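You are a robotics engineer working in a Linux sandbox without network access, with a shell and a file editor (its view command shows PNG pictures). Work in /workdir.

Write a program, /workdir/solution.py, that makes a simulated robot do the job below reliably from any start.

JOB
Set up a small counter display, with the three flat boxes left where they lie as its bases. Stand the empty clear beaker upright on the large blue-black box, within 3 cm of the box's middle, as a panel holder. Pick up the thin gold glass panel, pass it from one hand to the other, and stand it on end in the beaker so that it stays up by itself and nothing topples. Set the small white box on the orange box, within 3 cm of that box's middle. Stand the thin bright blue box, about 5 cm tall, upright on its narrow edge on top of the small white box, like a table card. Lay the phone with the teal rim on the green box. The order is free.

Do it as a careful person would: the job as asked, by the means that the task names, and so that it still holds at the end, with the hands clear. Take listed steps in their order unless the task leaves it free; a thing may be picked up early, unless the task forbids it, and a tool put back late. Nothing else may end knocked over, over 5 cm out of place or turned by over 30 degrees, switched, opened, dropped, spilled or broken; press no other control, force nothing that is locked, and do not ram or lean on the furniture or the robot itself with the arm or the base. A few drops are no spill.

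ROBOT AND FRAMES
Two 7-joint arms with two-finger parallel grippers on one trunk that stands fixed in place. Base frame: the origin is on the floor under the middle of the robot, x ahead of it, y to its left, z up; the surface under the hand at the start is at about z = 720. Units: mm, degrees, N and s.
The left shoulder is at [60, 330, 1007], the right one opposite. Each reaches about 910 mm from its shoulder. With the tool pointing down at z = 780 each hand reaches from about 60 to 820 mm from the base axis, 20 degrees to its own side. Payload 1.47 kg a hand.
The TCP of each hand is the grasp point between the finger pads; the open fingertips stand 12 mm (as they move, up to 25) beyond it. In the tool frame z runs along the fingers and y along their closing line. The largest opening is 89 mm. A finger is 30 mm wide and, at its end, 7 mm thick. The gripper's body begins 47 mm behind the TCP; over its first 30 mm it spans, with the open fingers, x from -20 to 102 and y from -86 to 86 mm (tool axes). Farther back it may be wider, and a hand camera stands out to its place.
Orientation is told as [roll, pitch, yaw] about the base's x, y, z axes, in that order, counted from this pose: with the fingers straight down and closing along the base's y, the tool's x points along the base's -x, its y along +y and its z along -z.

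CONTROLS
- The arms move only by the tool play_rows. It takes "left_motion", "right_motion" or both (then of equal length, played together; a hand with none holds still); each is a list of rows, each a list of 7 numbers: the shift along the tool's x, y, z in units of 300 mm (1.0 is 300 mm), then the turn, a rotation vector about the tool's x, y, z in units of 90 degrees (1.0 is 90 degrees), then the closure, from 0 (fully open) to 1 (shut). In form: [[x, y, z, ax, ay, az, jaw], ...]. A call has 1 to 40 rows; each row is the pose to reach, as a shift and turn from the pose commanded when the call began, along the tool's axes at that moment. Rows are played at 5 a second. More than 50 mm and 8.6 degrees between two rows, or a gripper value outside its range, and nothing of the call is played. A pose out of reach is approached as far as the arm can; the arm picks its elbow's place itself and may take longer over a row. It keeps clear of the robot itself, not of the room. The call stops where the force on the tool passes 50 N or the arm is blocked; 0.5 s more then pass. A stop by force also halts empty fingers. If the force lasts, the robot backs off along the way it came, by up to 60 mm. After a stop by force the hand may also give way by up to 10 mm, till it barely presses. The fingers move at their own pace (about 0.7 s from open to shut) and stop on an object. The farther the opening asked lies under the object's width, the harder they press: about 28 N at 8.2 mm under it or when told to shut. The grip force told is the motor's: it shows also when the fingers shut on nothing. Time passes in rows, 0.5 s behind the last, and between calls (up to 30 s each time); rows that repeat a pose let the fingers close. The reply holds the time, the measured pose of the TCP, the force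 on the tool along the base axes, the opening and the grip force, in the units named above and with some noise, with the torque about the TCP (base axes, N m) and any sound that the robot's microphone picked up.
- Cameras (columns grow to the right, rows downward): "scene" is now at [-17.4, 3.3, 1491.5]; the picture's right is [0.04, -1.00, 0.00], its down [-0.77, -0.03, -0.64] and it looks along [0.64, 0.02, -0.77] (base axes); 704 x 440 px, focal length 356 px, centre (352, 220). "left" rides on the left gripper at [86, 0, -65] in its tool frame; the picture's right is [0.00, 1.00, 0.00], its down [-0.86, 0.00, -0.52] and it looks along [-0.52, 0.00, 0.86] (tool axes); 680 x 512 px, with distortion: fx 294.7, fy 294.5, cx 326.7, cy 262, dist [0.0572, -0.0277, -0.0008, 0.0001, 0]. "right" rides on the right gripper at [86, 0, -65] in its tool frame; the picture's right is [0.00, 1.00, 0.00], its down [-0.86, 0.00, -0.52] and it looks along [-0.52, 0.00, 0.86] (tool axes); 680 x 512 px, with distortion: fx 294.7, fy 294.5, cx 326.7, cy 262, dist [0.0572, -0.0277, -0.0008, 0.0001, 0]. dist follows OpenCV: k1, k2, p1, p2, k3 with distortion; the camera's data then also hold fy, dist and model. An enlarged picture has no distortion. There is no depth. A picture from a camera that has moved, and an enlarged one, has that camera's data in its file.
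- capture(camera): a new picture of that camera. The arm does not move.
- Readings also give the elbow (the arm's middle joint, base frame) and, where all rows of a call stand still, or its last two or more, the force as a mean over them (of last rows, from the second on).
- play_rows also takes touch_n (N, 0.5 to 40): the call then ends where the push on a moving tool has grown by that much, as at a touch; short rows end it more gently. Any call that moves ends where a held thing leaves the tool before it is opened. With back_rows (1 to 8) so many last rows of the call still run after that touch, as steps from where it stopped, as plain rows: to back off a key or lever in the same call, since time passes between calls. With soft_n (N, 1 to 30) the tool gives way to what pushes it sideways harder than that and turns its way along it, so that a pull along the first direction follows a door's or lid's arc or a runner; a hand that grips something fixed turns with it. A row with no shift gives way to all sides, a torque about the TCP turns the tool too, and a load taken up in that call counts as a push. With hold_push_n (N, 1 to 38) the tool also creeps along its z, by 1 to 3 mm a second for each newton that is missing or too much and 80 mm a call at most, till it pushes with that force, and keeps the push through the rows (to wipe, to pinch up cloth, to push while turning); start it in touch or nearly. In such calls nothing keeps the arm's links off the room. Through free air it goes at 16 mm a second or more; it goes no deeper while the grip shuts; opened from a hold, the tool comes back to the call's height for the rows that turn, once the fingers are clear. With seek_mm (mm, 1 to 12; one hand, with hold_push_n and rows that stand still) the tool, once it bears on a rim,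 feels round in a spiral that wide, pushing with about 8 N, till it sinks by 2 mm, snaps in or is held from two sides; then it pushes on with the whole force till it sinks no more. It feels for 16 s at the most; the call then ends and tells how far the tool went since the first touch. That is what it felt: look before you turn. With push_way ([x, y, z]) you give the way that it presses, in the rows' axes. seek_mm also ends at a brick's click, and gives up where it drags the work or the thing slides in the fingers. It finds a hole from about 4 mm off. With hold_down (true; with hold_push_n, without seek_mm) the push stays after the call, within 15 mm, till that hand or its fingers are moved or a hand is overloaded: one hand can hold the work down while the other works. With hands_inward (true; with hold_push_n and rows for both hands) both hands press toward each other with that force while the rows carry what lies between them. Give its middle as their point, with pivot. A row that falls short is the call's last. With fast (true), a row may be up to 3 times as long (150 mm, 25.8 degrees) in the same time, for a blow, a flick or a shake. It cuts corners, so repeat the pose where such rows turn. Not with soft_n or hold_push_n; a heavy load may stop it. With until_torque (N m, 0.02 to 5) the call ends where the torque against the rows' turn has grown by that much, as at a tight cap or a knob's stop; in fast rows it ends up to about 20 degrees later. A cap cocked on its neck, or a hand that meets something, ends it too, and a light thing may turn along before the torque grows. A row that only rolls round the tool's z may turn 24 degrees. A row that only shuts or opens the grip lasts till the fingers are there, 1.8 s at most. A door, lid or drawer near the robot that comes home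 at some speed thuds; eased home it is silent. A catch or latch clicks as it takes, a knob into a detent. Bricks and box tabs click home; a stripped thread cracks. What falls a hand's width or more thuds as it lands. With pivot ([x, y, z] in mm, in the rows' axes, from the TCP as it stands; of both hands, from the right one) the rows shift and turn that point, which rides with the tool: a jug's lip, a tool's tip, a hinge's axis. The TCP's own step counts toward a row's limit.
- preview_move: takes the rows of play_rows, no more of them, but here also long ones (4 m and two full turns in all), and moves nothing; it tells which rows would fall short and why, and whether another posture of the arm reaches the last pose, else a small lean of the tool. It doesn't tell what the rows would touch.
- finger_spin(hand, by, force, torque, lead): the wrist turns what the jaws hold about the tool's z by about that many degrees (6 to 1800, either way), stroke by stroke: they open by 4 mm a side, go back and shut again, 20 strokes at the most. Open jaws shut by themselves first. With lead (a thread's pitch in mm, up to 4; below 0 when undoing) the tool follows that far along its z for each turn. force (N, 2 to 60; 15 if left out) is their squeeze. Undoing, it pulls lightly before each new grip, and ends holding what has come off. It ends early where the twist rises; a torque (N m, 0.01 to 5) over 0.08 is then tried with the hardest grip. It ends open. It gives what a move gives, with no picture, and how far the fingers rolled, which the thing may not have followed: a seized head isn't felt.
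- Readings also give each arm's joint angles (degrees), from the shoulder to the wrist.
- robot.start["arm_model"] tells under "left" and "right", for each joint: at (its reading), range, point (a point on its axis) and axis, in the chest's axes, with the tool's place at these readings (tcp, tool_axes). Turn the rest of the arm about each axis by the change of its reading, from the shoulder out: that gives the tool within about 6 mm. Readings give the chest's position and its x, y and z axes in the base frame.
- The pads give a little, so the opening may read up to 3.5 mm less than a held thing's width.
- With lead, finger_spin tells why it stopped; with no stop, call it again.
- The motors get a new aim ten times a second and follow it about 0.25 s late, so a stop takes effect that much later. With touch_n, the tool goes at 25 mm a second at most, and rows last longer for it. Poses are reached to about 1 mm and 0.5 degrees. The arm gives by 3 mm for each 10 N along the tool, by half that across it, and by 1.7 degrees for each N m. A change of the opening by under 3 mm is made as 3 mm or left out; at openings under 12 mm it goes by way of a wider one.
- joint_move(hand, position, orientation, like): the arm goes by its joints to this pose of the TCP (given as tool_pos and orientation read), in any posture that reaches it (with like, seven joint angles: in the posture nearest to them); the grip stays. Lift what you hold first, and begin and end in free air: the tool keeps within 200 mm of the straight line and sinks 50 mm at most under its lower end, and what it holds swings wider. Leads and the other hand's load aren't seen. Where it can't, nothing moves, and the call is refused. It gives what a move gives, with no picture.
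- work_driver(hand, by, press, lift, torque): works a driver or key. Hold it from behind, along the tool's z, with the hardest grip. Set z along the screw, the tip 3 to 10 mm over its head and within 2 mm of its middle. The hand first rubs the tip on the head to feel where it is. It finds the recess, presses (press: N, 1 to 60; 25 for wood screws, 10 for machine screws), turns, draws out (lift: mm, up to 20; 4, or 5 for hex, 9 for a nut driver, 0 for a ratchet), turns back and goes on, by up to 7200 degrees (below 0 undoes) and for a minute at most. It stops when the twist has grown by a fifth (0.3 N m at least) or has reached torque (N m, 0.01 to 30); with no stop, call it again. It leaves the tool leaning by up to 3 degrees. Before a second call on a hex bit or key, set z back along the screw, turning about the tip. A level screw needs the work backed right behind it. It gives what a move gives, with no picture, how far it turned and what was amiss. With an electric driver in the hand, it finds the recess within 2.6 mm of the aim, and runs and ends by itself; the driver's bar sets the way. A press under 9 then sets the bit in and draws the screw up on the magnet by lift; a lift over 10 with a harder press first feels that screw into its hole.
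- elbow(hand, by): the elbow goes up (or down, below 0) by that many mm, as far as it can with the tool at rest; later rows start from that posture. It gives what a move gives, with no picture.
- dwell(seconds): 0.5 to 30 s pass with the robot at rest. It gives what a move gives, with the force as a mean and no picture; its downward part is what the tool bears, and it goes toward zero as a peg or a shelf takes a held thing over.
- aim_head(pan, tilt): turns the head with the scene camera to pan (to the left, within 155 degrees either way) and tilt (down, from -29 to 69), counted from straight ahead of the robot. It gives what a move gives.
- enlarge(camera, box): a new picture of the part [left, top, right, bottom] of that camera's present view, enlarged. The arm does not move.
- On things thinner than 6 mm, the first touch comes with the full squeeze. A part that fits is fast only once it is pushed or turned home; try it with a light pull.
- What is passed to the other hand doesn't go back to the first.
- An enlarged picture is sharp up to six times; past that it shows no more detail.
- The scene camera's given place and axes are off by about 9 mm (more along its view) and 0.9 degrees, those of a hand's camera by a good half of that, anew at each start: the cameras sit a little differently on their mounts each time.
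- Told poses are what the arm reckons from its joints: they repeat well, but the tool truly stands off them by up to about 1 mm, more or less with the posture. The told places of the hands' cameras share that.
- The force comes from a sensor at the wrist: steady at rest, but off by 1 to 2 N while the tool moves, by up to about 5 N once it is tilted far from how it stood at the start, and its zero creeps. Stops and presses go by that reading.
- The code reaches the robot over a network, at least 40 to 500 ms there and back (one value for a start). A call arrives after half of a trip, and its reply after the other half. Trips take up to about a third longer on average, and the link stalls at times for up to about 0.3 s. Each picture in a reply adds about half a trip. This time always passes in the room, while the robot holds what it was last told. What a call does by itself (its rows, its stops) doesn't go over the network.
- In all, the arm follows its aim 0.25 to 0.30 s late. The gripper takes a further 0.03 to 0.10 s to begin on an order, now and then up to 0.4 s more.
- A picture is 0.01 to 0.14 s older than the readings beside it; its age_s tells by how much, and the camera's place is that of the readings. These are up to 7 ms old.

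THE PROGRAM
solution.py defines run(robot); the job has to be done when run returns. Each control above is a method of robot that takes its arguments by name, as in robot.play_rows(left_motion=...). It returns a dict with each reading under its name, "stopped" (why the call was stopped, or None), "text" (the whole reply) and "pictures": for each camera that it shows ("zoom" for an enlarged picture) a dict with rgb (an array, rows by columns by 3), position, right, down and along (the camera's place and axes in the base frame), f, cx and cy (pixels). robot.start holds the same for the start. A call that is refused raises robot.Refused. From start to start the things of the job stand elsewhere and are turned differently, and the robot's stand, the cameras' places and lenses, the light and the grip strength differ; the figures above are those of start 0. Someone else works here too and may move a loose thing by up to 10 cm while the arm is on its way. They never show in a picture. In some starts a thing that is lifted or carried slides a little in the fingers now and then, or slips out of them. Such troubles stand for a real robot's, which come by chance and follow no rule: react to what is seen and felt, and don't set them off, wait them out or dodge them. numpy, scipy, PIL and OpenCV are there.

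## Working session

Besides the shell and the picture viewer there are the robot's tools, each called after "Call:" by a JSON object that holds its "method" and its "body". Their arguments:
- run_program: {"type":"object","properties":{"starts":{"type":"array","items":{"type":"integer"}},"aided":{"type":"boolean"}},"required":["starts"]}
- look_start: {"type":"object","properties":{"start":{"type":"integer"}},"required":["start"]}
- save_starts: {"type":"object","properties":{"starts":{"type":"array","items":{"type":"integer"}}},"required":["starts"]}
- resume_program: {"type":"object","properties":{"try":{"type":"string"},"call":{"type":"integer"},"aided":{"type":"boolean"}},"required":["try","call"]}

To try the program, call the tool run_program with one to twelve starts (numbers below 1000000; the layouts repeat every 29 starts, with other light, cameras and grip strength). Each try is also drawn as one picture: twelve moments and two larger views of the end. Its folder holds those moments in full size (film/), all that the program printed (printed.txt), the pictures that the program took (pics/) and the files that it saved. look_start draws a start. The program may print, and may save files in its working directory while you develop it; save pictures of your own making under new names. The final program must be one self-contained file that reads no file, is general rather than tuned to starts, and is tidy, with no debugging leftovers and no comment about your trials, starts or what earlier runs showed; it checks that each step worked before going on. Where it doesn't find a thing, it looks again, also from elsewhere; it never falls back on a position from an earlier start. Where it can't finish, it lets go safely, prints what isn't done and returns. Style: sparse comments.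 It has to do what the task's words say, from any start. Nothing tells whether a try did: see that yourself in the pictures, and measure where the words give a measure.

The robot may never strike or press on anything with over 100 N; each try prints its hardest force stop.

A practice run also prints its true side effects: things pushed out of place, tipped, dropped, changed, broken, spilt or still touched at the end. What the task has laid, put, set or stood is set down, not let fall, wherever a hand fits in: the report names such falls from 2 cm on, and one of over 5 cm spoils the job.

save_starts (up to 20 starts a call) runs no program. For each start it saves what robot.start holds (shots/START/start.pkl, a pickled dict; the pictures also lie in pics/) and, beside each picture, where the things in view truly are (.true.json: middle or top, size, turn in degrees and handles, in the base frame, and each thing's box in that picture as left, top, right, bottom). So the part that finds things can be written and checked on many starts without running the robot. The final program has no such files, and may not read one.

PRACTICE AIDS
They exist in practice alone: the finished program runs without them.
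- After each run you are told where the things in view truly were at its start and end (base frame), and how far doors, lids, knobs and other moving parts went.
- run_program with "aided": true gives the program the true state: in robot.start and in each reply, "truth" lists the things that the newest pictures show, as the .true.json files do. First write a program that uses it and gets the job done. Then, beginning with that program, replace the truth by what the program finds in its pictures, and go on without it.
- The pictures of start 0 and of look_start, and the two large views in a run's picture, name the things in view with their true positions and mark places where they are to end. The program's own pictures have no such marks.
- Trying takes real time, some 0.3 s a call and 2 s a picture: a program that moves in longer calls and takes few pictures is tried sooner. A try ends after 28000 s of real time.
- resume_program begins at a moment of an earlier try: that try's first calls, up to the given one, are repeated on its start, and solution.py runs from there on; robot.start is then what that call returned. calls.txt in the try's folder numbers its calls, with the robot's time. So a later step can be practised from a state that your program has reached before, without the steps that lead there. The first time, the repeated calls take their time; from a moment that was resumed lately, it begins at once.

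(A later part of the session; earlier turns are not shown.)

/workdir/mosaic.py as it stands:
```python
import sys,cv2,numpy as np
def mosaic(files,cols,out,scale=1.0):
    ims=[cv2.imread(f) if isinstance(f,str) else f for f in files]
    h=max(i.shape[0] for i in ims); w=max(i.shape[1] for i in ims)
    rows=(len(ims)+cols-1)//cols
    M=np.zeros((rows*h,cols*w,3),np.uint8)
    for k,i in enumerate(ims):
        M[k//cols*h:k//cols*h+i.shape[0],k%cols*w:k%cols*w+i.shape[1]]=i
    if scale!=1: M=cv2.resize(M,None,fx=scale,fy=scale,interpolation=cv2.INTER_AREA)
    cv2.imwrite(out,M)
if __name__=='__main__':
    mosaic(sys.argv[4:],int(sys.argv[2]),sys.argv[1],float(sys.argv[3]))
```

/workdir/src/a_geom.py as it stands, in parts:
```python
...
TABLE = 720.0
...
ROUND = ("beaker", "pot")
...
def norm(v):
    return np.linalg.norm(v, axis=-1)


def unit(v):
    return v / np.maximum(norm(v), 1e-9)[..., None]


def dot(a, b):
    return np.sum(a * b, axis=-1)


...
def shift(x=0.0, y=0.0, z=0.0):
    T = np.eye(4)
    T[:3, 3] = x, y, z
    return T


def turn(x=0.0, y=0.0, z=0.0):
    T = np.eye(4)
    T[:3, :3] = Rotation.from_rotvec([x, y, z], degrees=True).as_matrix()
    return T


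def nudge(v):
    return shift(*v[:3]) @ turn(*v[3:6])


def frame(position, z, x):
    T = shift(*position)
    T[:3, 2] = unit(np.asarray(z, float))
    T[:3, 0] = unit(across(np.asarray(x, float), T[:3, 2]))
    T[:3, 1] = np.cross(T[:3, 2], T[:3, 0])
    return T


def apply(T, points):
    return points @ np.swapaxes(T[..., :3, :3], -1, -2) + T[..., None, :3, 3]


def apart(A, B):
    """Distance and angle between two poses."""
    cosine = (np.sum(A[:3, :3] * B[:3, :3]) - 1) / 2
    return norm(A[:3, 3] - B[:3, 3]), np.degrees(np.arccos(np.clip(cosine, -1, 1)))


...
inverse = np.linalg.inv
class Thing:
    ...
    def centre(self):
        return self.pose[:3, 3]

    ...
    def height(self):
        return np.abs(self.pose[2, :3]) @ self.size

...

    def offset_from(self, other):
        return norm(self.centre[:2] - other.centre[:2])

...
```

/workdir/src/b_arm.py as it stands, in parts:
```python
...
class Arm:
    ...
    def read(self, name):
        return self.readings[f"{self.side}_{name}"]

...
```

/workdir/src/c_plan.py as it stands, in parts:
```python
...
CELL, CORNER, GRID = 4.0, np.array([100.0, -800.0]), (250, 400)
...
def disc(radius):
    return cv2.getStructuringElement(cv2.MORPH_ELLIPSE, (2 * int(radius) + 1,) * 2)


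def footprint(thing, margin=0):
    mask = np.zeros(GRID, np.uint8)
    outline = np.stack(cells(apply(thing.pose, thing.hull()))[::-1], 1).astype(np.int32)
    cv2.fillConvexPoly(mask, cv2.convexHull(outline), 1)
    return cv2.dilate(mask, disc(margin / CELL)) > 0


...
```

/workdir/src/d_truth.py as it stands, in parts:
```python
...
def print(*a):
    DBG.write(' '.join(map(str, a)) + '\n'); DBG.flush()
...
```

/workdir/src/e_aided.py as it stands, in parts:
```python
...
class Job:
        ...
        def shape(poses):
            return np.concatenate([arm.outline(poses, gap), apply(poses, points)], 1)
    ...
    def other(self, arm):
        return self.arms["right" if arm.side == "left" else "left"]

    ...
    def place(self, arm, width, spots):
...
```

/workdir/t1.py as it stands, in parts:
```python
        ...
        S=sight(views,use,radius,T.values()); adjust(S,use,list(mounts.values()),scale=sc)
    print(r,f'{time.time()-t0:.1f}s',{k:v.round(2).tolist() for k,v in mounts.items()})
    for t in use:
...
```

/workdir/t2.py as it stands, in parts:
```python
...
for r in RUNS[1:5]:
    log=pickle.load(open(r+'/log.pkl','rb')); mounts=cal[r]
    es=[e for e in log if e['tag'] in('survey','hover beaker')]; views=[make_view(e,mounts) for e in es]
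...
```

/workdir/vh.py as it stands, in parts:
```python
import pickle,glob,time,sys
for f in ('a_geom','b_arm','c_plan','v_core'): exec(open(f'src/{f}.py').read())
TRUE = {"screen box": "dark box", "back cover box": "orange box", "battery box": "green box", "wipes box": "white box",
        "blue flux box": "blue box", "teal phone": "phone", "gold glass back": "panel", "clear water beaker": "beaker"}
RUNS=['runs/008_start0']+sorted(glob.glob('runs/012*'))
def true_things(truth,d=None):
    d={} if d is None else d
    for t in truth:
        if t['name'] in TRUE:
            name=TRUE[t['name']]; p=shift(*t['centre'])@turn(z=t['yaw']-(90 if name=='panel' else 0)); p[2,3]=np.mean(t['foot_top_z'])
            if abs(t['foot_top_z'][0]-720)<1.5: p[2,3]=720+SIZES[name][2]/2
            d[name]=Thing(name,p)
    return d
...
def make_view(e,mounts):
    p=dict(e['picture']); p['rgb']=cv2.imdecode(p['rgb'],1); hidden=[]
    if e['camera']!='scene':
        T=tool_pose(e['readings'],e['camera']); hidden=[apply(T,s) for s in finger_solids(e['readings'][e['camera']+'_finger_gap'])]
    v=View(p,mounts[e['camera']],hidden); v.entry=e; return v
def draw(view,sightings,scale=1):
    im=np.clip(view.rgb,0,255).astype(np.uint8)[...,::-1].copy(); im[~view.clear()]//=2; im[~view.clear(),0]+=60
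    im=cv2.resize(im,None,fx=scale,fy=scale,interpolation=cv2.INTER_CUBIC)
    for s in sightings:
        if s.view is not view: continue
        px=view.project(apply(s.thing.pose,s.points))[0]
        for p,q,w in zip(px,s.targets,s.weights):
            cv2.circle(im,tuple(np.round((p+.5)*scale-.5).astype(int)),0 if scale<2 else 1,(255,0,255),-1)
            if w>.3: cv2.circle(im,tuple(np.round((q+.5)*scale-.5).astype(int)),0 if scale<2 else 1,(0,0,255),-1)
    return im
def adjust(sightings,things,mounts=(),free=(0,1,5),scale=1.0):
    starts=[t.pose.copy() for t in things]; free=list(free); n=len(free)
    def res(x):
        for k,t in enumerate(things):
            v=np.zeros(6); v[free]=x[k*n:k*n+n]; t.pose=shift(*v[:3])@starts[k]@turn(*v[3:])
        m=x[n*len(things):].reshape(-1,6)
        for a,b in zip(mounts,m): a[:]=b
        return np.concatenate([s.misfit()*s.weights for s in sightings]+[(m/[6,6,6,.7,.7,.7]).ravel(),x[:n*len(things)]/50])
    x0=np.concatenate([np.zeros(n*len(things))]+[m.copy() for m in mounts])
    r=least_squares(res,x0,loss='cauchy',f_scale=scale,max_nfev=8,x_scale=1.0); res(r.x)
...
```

View /workdir/v/m.png

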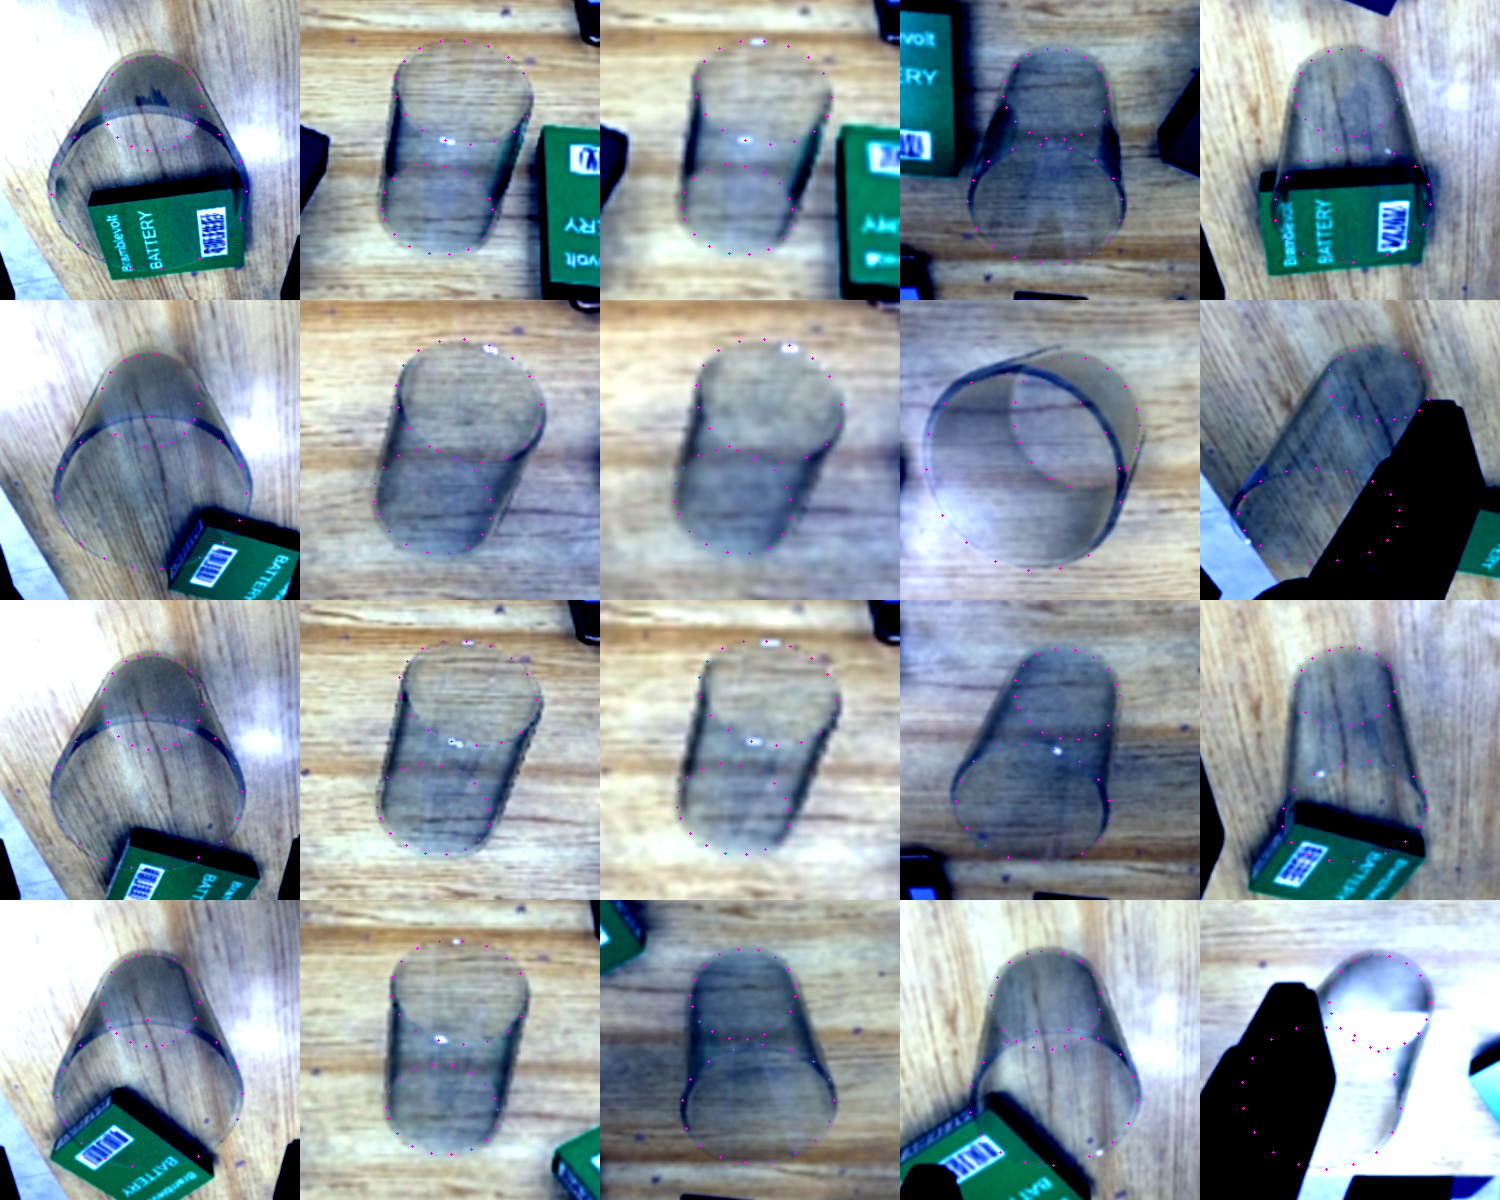

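```bash
cd /workdir; cat > src/v_core.py <<'E'
# ---------------------------------------------------------------- pictures

WOOD = np.array([198, 175, 115], np.float32)


def ramp(x, a, b):
    return np.clip((x - a) / (b - a), 0, 1)


def band(x, a, b, soft):
    return ramp(x, a - soft, a) * ramp(x, b + soft, b)


def dimmed_wood(r, b, g):
    """Clear glass shows as wood that is darker than the wood around it."""
    wood = LOOKS["wood"](r, b, g)
    total, weight = (cv2.blur(cv2.blur(image, (91, 91)), (91, 91)) for image in (wood * (r + g), wood))
    return 0.4 * (1 - wood) * ramp(g, -1, -0.7) + wood * ramp(total / (weight + 1e-3) - r - g, -0.04, 0.12)


# How much a pixel looks like a thing, from log(red / green), log(blue / green) and log(green / wood's green).
LOOKS = {
    "wood": lambda r, b, g: band(r, 0.03, 0.22, 0.04) * band(b, -0.7, -0.24, 0.08) * ramp(g, -1.0, -0.7),
    "dark box": lambda r, b, g: ramp(g, -0.3, -0.7) * band(b, -0.2, 0.4, 0.15) * band(r, -0.25, 0.12, 0.1),
    "orange box": lambda r, b, g: ramp(r, 0.22, 0.36) * ramp(b + 0.8 * r, 0.1, -0.1),
    "green box": lambda r, b, g: ramp(r, -0.05, -0.25) * ramp(b - 0.5 * r, 0.05, -0.08),
    "blue box": lambda r, b, g: ramp(b, 0.3, 0.7) * ramp(r, -0.6, -0.35),
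    "white box": lambda r, b, g: band(b, -0.14, 0.12, 0.14) * band(r, -0.08, 0.1, 0.08) * ramp(g, -0.8, -0.45),
    "teal": lambda r, b, g: ramp(r, -0.08, -0.22) * band(b - 0.2 * r, -0.2, 0.1, 0.1),
    "phone": lambda r, b, g: np.maximum(ramp(g, -0.2, -0.7) * ramp(b, -0.35, -0.2), LOOKS["teal"](r, b, g)),
    "panel": lambda r, b, g: band(b, -0.27, -0.15, 0.1) * band(r, 0.05, 0.16, 0.04) * ramp(g, -0.9, -0.6),
    "beaker": dimmed_wood,
}


def sample(image, pixels):
    pixels = pixels.astype(np.float32)
    return cv2.remap(image, pixels[..., 0], pixels[..., 1], cv2.INTER_LINEAR)


class View:
    """A picture, white-balanced on the wood. The mount, shared per camera, corrects its told place."""

    def __init__(self, picture, mount, hand=()):
        self.told, self.mount = frame(picture["position"], picture["along"], picture["right"]), mount
        self.K = np.array([[picture["f"], 0, picture["cx"] - 0.5],
                           [0, picture.get("fy", picture["f"]), picture["cy"] - 0.5], [0, 0, 1]])
        rgb, valid = picture["rgb"].astype(np.float32), np.ones(picture["rgb"].shape[:2], np.float32)
        if picture.get("dist") is not None:
            rgb, valid = (cv2.undistort(image, self.K, np.array(picture["dist"], float)) for image in (rgb, valid))
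        self.rgb, self.valid = cv2.GaussianBlur(rgb, (0, 0), 0.6) + 3, valid > 0.99
        r, b, g = self.tones()
        wood = (r > 0) & (r < 0.3) & (b < -0.25) & (b > -0.8) & (g > -1)
        if wood.mean() > 0.03:
            self.rgb *= WOOD / np.median(self.rgb[wood], 0)
        self.hand, self.looks = hand, {}

    def tones(self):
        red, green, blue = cv2.split(np.log(self.rgb))
        return red - green, blue - green, green - np.log(WOOD[1])

    def look(self, name):
        if name not in self.looks:
            self.looks[name] = LOOKS[name](*self.tones()).astype(np.float32)
        return self.looks[name]

    @property
    def pose(self):
        return self.told @ nudge(self.mount)

    def project(self, points):
        local = apply(inverse(self.pose), points) @ self.K.T
        return local[..., :2] / np.maximum(local[..., 2:], 5), local[..., 2]

    def shows(self, points):
        pixels, depth = self.project(points)
        return depth.min() > 15 and (pixels.max(0) > 0).all() and (pixels.min(0) < self.valid.shape[::-1]).all()

    def cover(self, solids, margin=0):
        """The pixels that these convex solids cover."""
        mask = np.zeros(self.valid.shape, np.uint8)
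        for points in solids:
            pixels, depth = self.project(points)
            if depth.max() > 10:
                outline = cv2.convexHull(np.round(pixels[depth > 10]).astype(np.int32))
                cv2.fillConvexPoly(mask, outline, 1)
                if margin:
                    cv2.polylines(mask, [outline], True, 1, 2 * margin)
        return mask > 0

    def clear(self, solids=()):
        return (self.valid & ~self.cover(self.hand, 8) & ~self.cover(solids, 2)).astype(np.float32)

    def on_plane(self, image, z):
        """The image as it falls on the map's cells at a height."""
        H = self.K @ inverse(self.pose)[:3] @ [[0, CELL, CORNER[0]], [CELL, 0, CORNER[1]], [0, 0, z], [0, 0, 1]]
        ahead = H[2, 0] * np.arange(GRID[1]) + H[2, 1] * np.arange(GRID[0])[:, None] + H[2, 2] > 20
        return cv2.warpPerspective(image, H, GRID[::-1], flags=cv2.INTER_LINEAR | cv2.WARP_INVERSE_MAP) * ahead


class Sighting:
    """Where a thing's outline is found in a view, within a radius (mm) of where it is expected."""

    def __init__(self, view, thing, radius, clear):
        self.view, self.thing = view, thing
        self.points, self.normals = self.outline()
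        pixels, depth = view.project(apply(thing.pose, self.points))
        zoom = view.K[0, 0] / depth.mean()
        self.tolerance, radius = 1 + 0.7 * zoom, int(np.clip(radius * zoom, 4, 45))
        steps = np.arange(-radius - 4, radius + 4.1, 0.5)
        strip = pixels[:, None] + steps[:, None] * self.normals[:, None]
        colour, visible = sample(view.rgb, strip), sample(clear, strip) > 0.99
        inner, outer = np.s_[:, 2:-14], np.s_[:, 14:-2]
        if thing.name == "beaker":
            wood = sample(view.look("wood"), strip) > 0.3
            red = np.log(colour[..., 0] + 1)
            step = np.clip(red[:, 10:-6] - red[:, 6:-10], -0.2, 0.2) * (wood[inner] & wood[outer])
            contrast = response = 150 * np.maximum(cv2.blur(step, (1, 7)), 0)
            visible &= cv2.dilate(wood.astype(np.uint8), np.ones((1, 9))) > 0
        else:
            like = cv2.blur(sample(view.look(thing.name), strip), (5, 3))
            contrast = norm(cv2.blur(colour[:, 10:-6] - colour[:, 6:-10], (1, 3)))
            response = contrast * (0.03 + np.maximum(like[inner] - like[outer], 0))
        visible, steps = visible[inner] & visible[outer], steps[8:-8]
        best = np.argmax(response * visible * (1 - 0.5 * (steps / radius) ** 2), 1)
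        rows = np.arange(len(best))
        near = np.clip(best[:, None] + np.arange(-3, 4), 0, len(steps) - 1)
        peak = contrast[rows[:, None], near] ** 4 + 1e-9
        self.targets = pixels + (np.sum(steps[near] * peak, 1) / peak.sum(1))[:, None] * self.normals
        self.visible = visible[:, len(steps) // 2]
        self.weights = ramp((response * visible)[rows, best], 3, 10) * self.visible
        self.inside = self.targets[:, None] - np.arange(3)[:, None] * self.normals[:, None]

    def outline(self):
        corners = self.thing.corners()
        pixels = self.view.project(apply(self.thing.pose, corners))[0]
        ring = cv2.convexHull(pixels.astype(np.float32), returnPoints=False).ravel()
        sides = pixels[np.roll(ring, -1)] - pixels[ring]
        marks = np.concatenate([[0], np.cumsum(norm(sides))])
        at = np.linspace(0, marks[-1], int(np.clip(marks[-1] / 4, 24, 120)), endpoint=False) + 1e-3
        k = np.clip(np.searchsorted(marks, at) - 1, 0, len(ring) - 1)
        t = ((at - marks[k]) / (marks[k + 1] - marks[k]))[:, None]
        return corners[ring[k]] * (1 - t) + corners[np.roll(ring, -1)[k]] * t, unit(sides[k][:, ::-1] * [1, -1])

    def misfit(self):
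        return dot(self.view.project(apply(self.thing.pose, self.points))[0] - self.targets, self.normals)

    def matched(self):
        """How well each point of the outline lies on an edge of the right colour."""
        matched = self.weights * (abs(self.misfit()) < self.tolerance)
        if self.thing.name == "phone":
            matched *= min(1, 2 * np.sum(matched * sample(self.view.look("teal"), self.inside).max(1)) / (matched.sum() + 1))
        return matched

    def slopes(self):
        """How the misfit grows as the thing (base axes) and the camera (own axes) shift and turn."""
        pose, world = self.view.pose, apply(self.thing.pose, self.points)
        local = apply(inverse(pose), world)
        slope = np.c_[self.normals, -dot(self.normals, local[:, :2]) / local[:, 2]] * self.view.K[0, 0] / local[:, 2:]
        outer = slope @ pose[:3, :3].T
        return (np.c_[outer, np.radians(np.cross(world - self.thing.centre, outer))],
                -np.c_[slope, np.radians(np.cross(local, slope))])


SLIDING = np.eye(6)[[0, 1, 5]]
MOUNT_ERROR = np.array([6, 6, 8, 0.7, 0.7, 0.7])


def adjust(sightings, things, freedom, mounts, scale):
    """Moves the things, within their freedom, and the mounts so that the outlines meet their targets."""
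    count = len(freedom)
    first = count * len(things)
    stiffness = np.concatenate([np.full(first, 0.02)] + [MOUNT_ERROR ** -2] * len(mounts))
    for _ in range(4):
        H, pull = np.diag(stiffness), -stiffness * np.concatenate([np.zeros(first), *mounts])
        for s in sightings:
            misfit, (of_thing, of_camera) = s.misfit(), s.slopes()
            J, k = np.zeros((len(misfit), len(stiffness))), count * things.index(s.thing)
            J[:, k:k + count] = of_thing @ freedom.T
            for k, mount in enumerate(mounts):
                J[:, first + 6 * k:first + 6 * k + 6] = of_camera * (mount is s.view.mount)
            weights = s.weights / (1 + (misfit / scale / s.tolerance) ** 2)
            H, pull = H + J.T * weights @ J, pull - J.T * weights @ misfit
        step = np.linalg.solve(H, pull)
        for thing, v in zip(things, step[:first].reshape(-1, count) @ freedom):
            thing.pose = shift(*thing.centre + v[:3]) @ turn(*v[3:]) @ shift(*-thing.centre) @ thing.pose
        for mount, v in zip(mounts, step[first:].reshape(-1, 6)):
            mount += v
E
cat > src/w_eyes.py <<'E'
# ---------------------------------------------------------------- finding things

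LEVELS = TABLE + np.array([0, 8, 16, 28, 40, 55, 70, 90, 110, 135, 160, 190, 220, 260])
SEEN = 0.5
SEARCH_REACH = 980.0


def template(shape, yaw):
    """A filter that answers to this flat outline against its surroundings."""
    size = int(abs(shape).max() * 1.5 / CELL) + 5
    inside = np.zeros((2 * size + 1,) * 2, np.uint8)
    outline = (shape @ turn(z=yaw)[:2, :2].T / CELL + size)[:, ::-1]
    cv2.fillConvexPoly(inside, cv2.convexHull(np.round(outline * 16).astype(np.int32)), 1, shift=4)
    ring = cv2.dilate(inside, disc(4)) - cv2.dilate(inside, disc(1))
    return (inside / inside.sum() - ring / ring.sum()).astype(np.float32)


class Eyes:
    def __init__(self, robot, arms):
        self.robot, self.arms, self.things = robot, arms, {}
        self.mounts = {camera: np.zeros(6) for camera in ("scene", *arms)}
        self.free = np.zeros((len(LEVELS), *GRID), bool)
        self.clutter = np.zeros(GRID)

    def blocked(self, view, thing):
        """The pixels in which nothing known stands before the thing."""
        return view.clear([other.solid() for other in self.things.values()
                           if other.name not in (thing.name, *ROUND) and other.centre[2] > thing.top])

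    def fit(self, things, views, radii, freedom=SLIDING, mounts=()):
        """Draws the things' outlines onto the views' edges. Returns the share of them that is seen there."""
        pairs = [(view, thing, self.blocked(view, thing)) for view in views for thing in things if view.shows(thing.solid())]
        sightings = []
        for radius in radii:
            sightings = [Sighting(view, thing, radius, clear) for view, thing, clear in pairs if view.shows(thing.solid())]
            adjust(sightings, things, freedom, mounts, max(radius / 4, 0.6))
        visible = sum(s.visible.sum() for s in sightings)
        whole = np.mean([len(s.visible) for s in sightings] or [1])
        return sum(s.matched().sum() for s in sightings) / max(visible, 0.4 * whole)

    def guesses(self, name, views, rests, floors):
        """Poses at which the views, laid over each other in a level plane, have the thing's colour and size."""
        images = []
        for view in views:
            clear = view.clear()
            images.append((view, cv2.blur((view.look(name) - 0.5) * clear, (3, 3)), clear))
        x, y = np.indices(GRID) * CELL + CORNER[:, None, None]
        found = []
        for rest, (floor, area) in product(rests, floors):
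            model = Thing(name, rest)
            z = floor + model.height / 2
            plan = sum(view.on_plane(look, z) for view, look, _ in images)
            plan /= sum(view.on_plane(clear, z) for view, _, clear in images) + 0.3
            yaws = [0] if name in ROUND and model.upright else range(0, 360 if name in ROUND else 180, 12)
            scores = np.array([cv2.filter2D(plan, -1, template(model.solid()[:, :2], yaw)) for yaw in yaws])
            best = scores.max(0) * area * (np.hypot(x, y) < SEARCH_REACH)
            for i, j in np.argwhere((best == cv2.dilate(best, np.ones((11, 11)))) & (best > 0.12)):
                found.append((best[i, j], shift(x[i, j], y[i, j], z) @ turn(z=yaws[scores[:, i, j].argmax()]) @ rest))
        return sorted(found, key=lambda guess: -guess[0])[:8]

    def find(self, name, views, rests=(np.eye(4),), floors=((TABLE, 1),), freedom=SLIDING):
        ranked = []
        for likeness, pose in self.guesses(name, views, rests, floors):
            thing = Thing(name, pose)
            share = self.fit([thing], views, (14, 6, 3), freedom)
            ranked.append((share + likeness / 3, share, thing))
        self.ranked = sorted(ranked, key=lambda r: -r[0])
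        _, share, thing = max(ranked, key=lambda r: r[0], default=(0, 0, None))
        if share > SEEN:
            self.things.setdefault(name, thing).pose = thing.pose
        return share > SEEN

    def calibrate(self, views, radii):
        self.fit([t for t in self.things.values() if t.name.endswith("box") or t.name == "panel"],
                 views, radii, mounts=list(self.mounts.values()))

    def carve(self, views):
        """Wherever wood or a known thing's top is seen, the space before it is free."""
        things = sorted(self.things.values(), key=lambda thing: thing.top)
        for view in views:
            clear = view.clear()
            wood = (cv2.medianBlur(view.look("wood"), 5) > 0.5) & ~view.cover([thing.solid() for thing in things], 2)
            for free, z in zip(self.free, LEVELS):
                seen = wood | view.cover([thing.solid() for thing in things if thing.top < z], 2)
                free |= view.on_plane(seen * clear, z) > 0.9
        for thing in things:
            self.free[1] |= footprint(thing, 12)
        table = np.zeros(GRID, np.uint8)
        bare = cv2.morphologyEx(self.free[0].astype(np.uint8), cv2.MORPH_OPEN, disc(3))
        cv2.fillConvexPoly(table, cv2.convexHull(cv2.findNonZero(bare)), 1)
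        heights = np.where(self.free.any(0), LEVELS[self.free.argmax(0)], LEVELS[-1]) * ~self.free[0] * table
        self.clutter = cv2.morphologyEx(heights.astype(np.float32), cv2.MORPH_OPEN, np.ones((3, 3)))
E
python - <<'E'
s=open('/workdir/src/a_geom.py').read()
s=s.replace('''    def offset_from(self, other):''','''    def solid(self):
        return apply(self.pose, self.corners())

    def offset_from(self, other):''')
open('/workdir/src/a_geom.py','w').write(s)
s=open('/workdir/vh.py').read()
s=s.split('def adjust(')[0].replace("'v_core')","'v_core','w_eyes')").replace("im[~view.clear()]//=2; im[~view.clear(),0]+=60","m=view.clear()<.5; im[m]//=2; im[m,0]+=60")
open('/workdir/vh.py','w').write(s)
E
cat > t3.py <<'E'
exec(open('vh.py').read())
from mosaic import mosaic
cv2.setNumThreads(1)
cal={}; ims=[]
def err(t,T0):
    a=apart(t.pose,T0[t.name].pose)[1]; return (t.centre-T0[t.name].centre).round(1).tolist(), round(float(min(a,180-a)),1)
for r in RUNS:
    log=pickle.load(open(r+'/log.pkl','rb')); E=Eyes(None,{'left':0,'right':0})
    es=[e for e in log if e['tag']=='survey']; t0=time.time(); views=[make_view(e,E.mounts) for e in es]
    T0={}
    for e in es: true_things(e['truth'],T0)
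    def show(n,ok): print(f"  {n:10s} {ok!s:5}",f"{time.time()-t0:.1f}s",[(round(a,2),round(s,2),round(float(t.offset_from(T0[n])))) for a,s,t in [(float(a),float(s),t) for a,s,t in E.ranked][:5]])
    print(r)
    for n in ('orange box','green box','dark box','blue box'):
        E.things[n]=Thing(n,E.guesses(n,views,[np.eye(4)],[(TABLE,1)])[0][1]); print('  seed',n,err(E.things[n],T0),end='')
    E.calibrate(views,(22,10,4)); print(f" {time.time()-t0:.1f}s")
    for n in ('white box','phone','beaker','dark box'): show(n,E.find(n,views))
    show('panel',E.find('panel',views,floors=[(z,1) for z in TABLE+np.arange(0,130,15)],freedom=np.eye(6)[[0,1,2,5]]))
    E.calibrate(views,(4,3))
    for t in E.things.values(): print('  ',t.name,round(E.fit([t],views,(3,),np.eye(6)[[0,1,2,5]] if t.name=='panel' else SLIDING),2),err(t,T0),end=';')
    p=E.things['panel']; E.things['pot']=Thing('pot',shift(*p.centre[:2],TABLE+47.5))
    E.carve(views); print(f" {time.time()-t0:.1f}s")
    cal[r]=E.mounts
    ims.append(cv2.applyColorMap(np.clip((E.clutter-700),0,255).astype(np.uint8),cv2.COLORMAP_JET)[::-1,::-1])
mosaic(ims,3,'v/m.png',1.2)
pickle.dump(cal,open('cal.pkl','wb'))
E
python t3.py
```

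```text
runs/008_start0
  seed orange box ([3.0, -2.0, 0.0], 1.0)  seed green box ([2.0, 8.0, 0.0], 4.0)  seed dark box ([5.0, 2.0, 0.0], 5.0)  seed blue box ([4.0, 0.0, 0.0], 4.0) 1.8s
  white box  True  2.5s [(1.16, 0.93, 2), (0.92, 0.75, 556), (0.68, 0.46, 566), (0.57, 0.38, 320), (0.51, 0.3, 685)]
  phone      True  3.4s [(0.87, 0.62, 1), (0.35, 0.18, 602), (0.26, 0.0, 591), (0.21, 0.02, 603), (0.19, 0.03, 563)]
  beaker     True  4.5s [(0.66, 0.58, 1), (0.16, 0.1, 751), (0.15, 0.07, 256), (0.12, 0.0, 551), (0.12, 0.06, 784)]
  dark box   True  5.4s [(1.0, 0.83, 1), (0.41, 0.26, 549), (0.34, 0.22, 471), (0.31, 0.23, 505), (0.24, 0.16, 479)]
  panel      True  7.5s [(1.12, 0.89, 2), (1.1, 0.89, 2), (1.07, 0.88, 2), (1.06, 0.89, 2), (0.35, 0.22, 274)]
   orange box 0.79 ([-1.1, 1.4, 0.0], 0.4);   green box 0.99 ([1.6, 1.8, 0.0], 0.4);   dark box 0.84 ([0.0, 1.0, 0.0], 0.3);   blue box 0.96 ([-0.2, 1.9, 0.0], 0.4);   white box 0.94 ([-0.0, 1.8, 0.0], 0.7);   phone 0.75 ([0.4, 1.0, 0.0], 0.0);   beaker 0.7 ([0.5, 0.9, 0.0], 74.7);   panel 0.89 ([0.5, 2.1, 0.2], 0.0); 8.6s
runs/012_start17
  seed orange box ([5.0, 4.0, 0.0], 0.0)  seed green box ([4.0, 0.0, 0.0], 0.0)  seed dark box ([3.0, 5.0, 0.0], 2.0)  seed blue box ([2.0, 8.0, 0.0], 5.0) 1.4s
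  white box  True  2.1s [(1.16, 0.91, 1), (0.75, 0.55, 274), (0.7, 0.51, 274), (0.66, 0.45, 572), (0.61, 0.4, 502)]
  phone      True  2.8s [(1.03, 0.76, 1), (0.29, 0.13, 797), (0.26, 0.0, 396), (0.21, 0.03, 795), (0.17, 0.01, 758)]
  beaker     True  3.4s [(0.66, 0.6, 1), (0.16, 0.09, 266), (0.14, 0.08, 231), (0.14, 0.06, 561), (0.1, 0.04, 375)]
  dark box   True  4.1s [(1.06, 0.9, 1), (0.61, 0.49, 38), (0.41, 0.26, 559), (0.36, 0.24, 484), (0.3, 0.2, 676)]
  panel      True  6.2s [(1.18, 0.94, 1), (1.16, 0.94, 1), (1.13, 0.94, 1), (1.12, 0.94, 1), (1.1, 0.94, 1)]
   orange box 0.85 ([-0.4, 1.1, 0.0], 0.3);   green box 0.92 ([-0.4, 0.6, 0.0], 0.1);   dark box 0.9 ([-0.5, 0.8, 0.0], 0.3);   blue box 0.98 ([-0.1, 1.1, 0.0], 0.2);   white box 0.93 ([-0.4, 0.9, 0.0], 0.5);   phone 0.78 ([-0.5, 0.7, 0.0], 0.3);   beaker 0.63 ([0.3, 0.7, 0.0], 87.2);   panel 0.94 ([-0.3, 0.8, 0.2], 0.1); 7.3s
runs/012_start3
  seed orange box ([5.0, -4.0, 0.0], 1.0)  seed green box ([16.0, -6.0, 0.0], 8.0)  seed dark box ([5.0, 1.0, 0.0], 3.0)  seed blue box ([-3.0, -2.0, 0.0], 4.0) 1.3s
  white box  True  1.9s [(1.17, 0.93, 1), (0.79, 0.58, 359), (0.62, 0.41, 584), (0.57, 0.37, 697), (0.51, 0.31, 317)]
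  phone      True  2.6s [(1.02, 0.76, 1), (0.34, 0.18, 734), (0.26, 0.0, 507), (0.2, 0.04, 738), (0.19, 0.03, 696)]
  beaker     True  3.2s [(0.68, 0.6, 3), (0.23, 0.14, 957), (0.15, 0.03, 566), (0.14, 0.07, 877), (0.13, 0.07, 794)]
  dark box   True  3.8s [(1.14, 0.94, 4), (0.6, 0.44, 59), (0.38, 0.22, 689), (0.25, 0.16, 677), (0.24, 0.12, 658)]
  panel      True  5.7s [(1.18, 0.94, 2), (1.15, 0.94, 2), (1.11, 0.94, 2), (1.09, 0.93, 2), (0.97, 0.84, 1)]
   orange box 0.91 ([-0.8, 2.2, 0.0], 0.5);   green box 0.84 ([-3.4, 0.2, 0.0], 0.5);   dark box 0.94 ([-2.2, 1.9, 0.0], 0.6);   blue box 0.95 ([0.4, 1.7, 0.0], 0.4);   white box 0.92 ([-0.4, 1.2, 0.0], 0.6);   phone 0.78 ([-1.0, 0.8, 0.0], 0.2);   beaker 0.66 ([-1.8, 0.5, 0.0], 70.6);   panel 0.94 ([-1.6, -0.3, 0.3], 0.3); 6.8s
runs/012_start38
  seed orange box ([2.0, -2.0, 0.0], 3.0)  seed green box ([-2.0, -4.0, 0.0], 5.0)  seed dark box ([0.0, 3.0, 0.0], 2.0)  seed blue box ([0.0, -6.0, 0.0], 7.0) 1.3s
  white box  True  1.9s [(1.09, 0.88, 1), (0.76, 0.57, 593), (0.7, 0.5, 73), (0.69, 0.49, 669), (0.62, 0.41, 578)]
  phone      True  2.6s [(1.1, 0.82, 0), (0.29, 0.16, 692), (0.27, 0.0, 498), (0.2, 0.04, 692), (0.19, 0.04, 654)]
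  beaker     True  3.4s [(0.73, 0.65, 2), (0.18, 0.11, 239), (0.17, 0.1, 656), (0.17, 0.1, 264), (0.16, 0.09, 869)]
  dark box   True  4.0s [(1.08, 0.91, 1), (0.36, 0.22, 624), (0.32, 0.23, 511), (0.22, 0.13, 503), (0.21, 0.08, 182)]
  panel      True  5.8s [(1.23, 0.98, 2), (1.21, 0.98, 2), (1.17, 0.98, 2), (1.15, 0.98, 2), (1.09, 0.98, 2)]
   orange box 0.94 ([-0.1, 0.2, 0.0], 0.1);   green box 0.86 ([-1.6, -2.3, 0.0], 0.1);   dark box 0.91 ([-0.6, -0.8, 0.0], 0.0);   blue box 1.0 ([0.6, 0.6, 0.0], 0.3);   white box 0.89 ([1.2, -0.4, 0.0], 0.1);   phone 0.83 ([0.3, -0.2, 0.0], 1.1);   beaker 0.64 ([-1.2, -2.2, 0.0], 78.3);   panel 0.98 ([-0.0, -1.8, 0.5], 0.1); 7.5s
runs/012_start6
  seed orange box ([-3.0, -3.0, 0.0], 2.0)  seed green box ([-4.0, 0.0, 0.0], 6.0)  seed dark box ([4.0, -1.0, 0.0], 5.0)  seed blue box ([-3.0, -4.0, 0.0], 14.0) 1.3s
  white box  True  2.3s [(0.93, 0.71, 1), (0.76, 0.58, 86), (0.69, 0.47, 576), (0.66, 0.47, 596), (0.59, 0.37, 575)]
  phone      True  3.3s [(0.99, 0.73, 1), (0.25, 0.0, 513), (0.21, 0.03, 660), (0.21, 0.05, 661), (0.17, 0.02, 628)]
  beaker     True  4.9s [(0.78, 0.7, 1), (0.21, 0.1, 569), (0.19, 0.14, 429), (0.19, 0.11, 247), (0.17, 0.11, 669)]
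  dark box   True  6.1s [(1.05, 0.9, 1), (0.4, 0.25, 605), (0.37, 0.28, 445), (0.33, 0.24, 927), (0.26, 0.15, 214)]
  panel      True  7.8s [(1.18, 0.94, 1), (1.17, 0.94, 1), (1.14, 0.95, 1), (1.1, 0.94, 1), (1.1, 0.94, 0)]
   orange box 1.0 ([-1.5, -0.8, 0.0], 0.1);   green box 0.77 ([1.1, -0.5, 0.0], 0.1);   dark box 0.89 ([0.0, -0.4, 0.0], 0.2);   blue box 0.98 ([-1.9, -0.0, 0.0], 1.4);   white box 0.72 ([-0.0, 0.4, 0.0], 86.2);   phone 0.76 ([-0.2, 0.7, 0.0], 0.9);   beaker 0.64 ([1.1, 0.2, 0.0], 80.7);   panel 0.95 ([0.3, 0.4, 1.0], 0.3); 8.8s
runs/012_start7
  seed orange box ([3.0, -41.0, 0.0], 6.0)  seed green box ([1.0, 5.0, 0.0], 3.0)  seed dark box ([3.0, 4.0, 0.0], 2.0)  seed blue box ([6.0, 11.0, 0.0], 3.0) 1.3s
  white box  True  1.9s [(1.22, 0.98, 1), (0.75, 0.55, 567), (0.73, 0.54, 182), (0.72, 0.52, 182), (0.64, 0.44, 636)]
  phone      True  2.6s [(1.03, 0.78, 0), (0.28, 0.13, 642), (0.26, 0.0, 568), (0.2, 0.05, 604), (0.2, 0.02, 646)]
  beaker     False 3.8s [(0.5, 0.43, 2), (0.29, 0.18, 563), (0.21, 0.14, 251), (0.18, 0.12, 399), (0.13, 0.06, 641)]
  dark box   True  4.4s [(1.1, 0.93, 1), (0.37, 0.24, 587), (0.36, 0.28, 598), (0.27, 0.18, 868), (0.22, 0.14, 734)]
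  panel      True  6.3s [(1.17, 0.94, 0), (1.15, 0.94, 0), (1.14, 0.95, 0), (1.11, 0.95, 0), (0.71, 0.55, 4)]
   orange box 0.55 ([5.7, -53.2, 0.0], 0.2);   green box 0.85 ([-2.3, -0.4, 0.0], 0.3);   dark box 0.93 ([-0.4, 0.8, 0.0], 0.7);   blue box 1.0 ([0.9, 1.8, 0.0], 0.0);   white box 0.98 ([0.6, 0.8, 0.0], 0.1);   phone 0.9 ([-0.3, 0.4, 0.0], 0.3);   panel 0.95 ([0.2, -0.1, -0.3], 0.1); 7.2s
runs/012_start8
  seed orange box ([-4.0, 4.0, 0.0], 6.0)  seed green box ([3.0, 2.0, 0.0], 3.0)  seed dark box ([-1.0, 7.0, 0.0], 1.0)  seed blue box ([4.0, 18.0, 0.0], 1.0) 1.6s
  white box  True  2.2s [(1.2, 0.97, 1), (0.73, 0.52, 687), (0.69, 0.49, 164), (0.68, 0.49, 626), (0.65, 0.44, 582)]
  phone      True  2.8s [(1.01, 0.73, 1), (0.34, 0.18, 636), (0.27, 0.0, 544), (0.22, 0.07, 667), (0.21, 0.03, 634)]
  beaker     True  3.4s [(0.7, 0.64, 0), (0.18, 0.09, 642), (0.16, 0.08, 262), (0.14, 0.07, 230), (0.12, 0.04, 572)]
  dark box   True  4.4s [(1.05, 0.9, 1), (0.35, 0.24, 399), (0.32, 0.18, 662), (0.22, 0.14, 525), (0.21, 0.08, 252)]
  panel      True  6.3s [(1.12, 0.88, 2), (1.11, 0.88, 2), (1.07, 0.88, 2), (1.05, 0.88, 2), (0.98, 0.87, 3)]
   orange box 0.92 ([-0.8, -0.3, 0.0], 0.6);   green box 0.89 ([1.2, -0.3, 0.0], 0.4);   dark box 0.9 ([-0.2, -0.2, 0.0], 0.3);   blue box 0.97 ([-0.7, 0.4, 0.0], 0.3);   white box 0.97 ([-0.3, 0.5, 0.0], 0.1);   phone 0.75 ([0.8, 1.2, 0.0], 0.2);   beaker 0.29 ([0.5, 0.0, 0.0], 52.4);   panel 0.94 ([0.8, 1.0, -0.0], 0.3); 7.4s
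```

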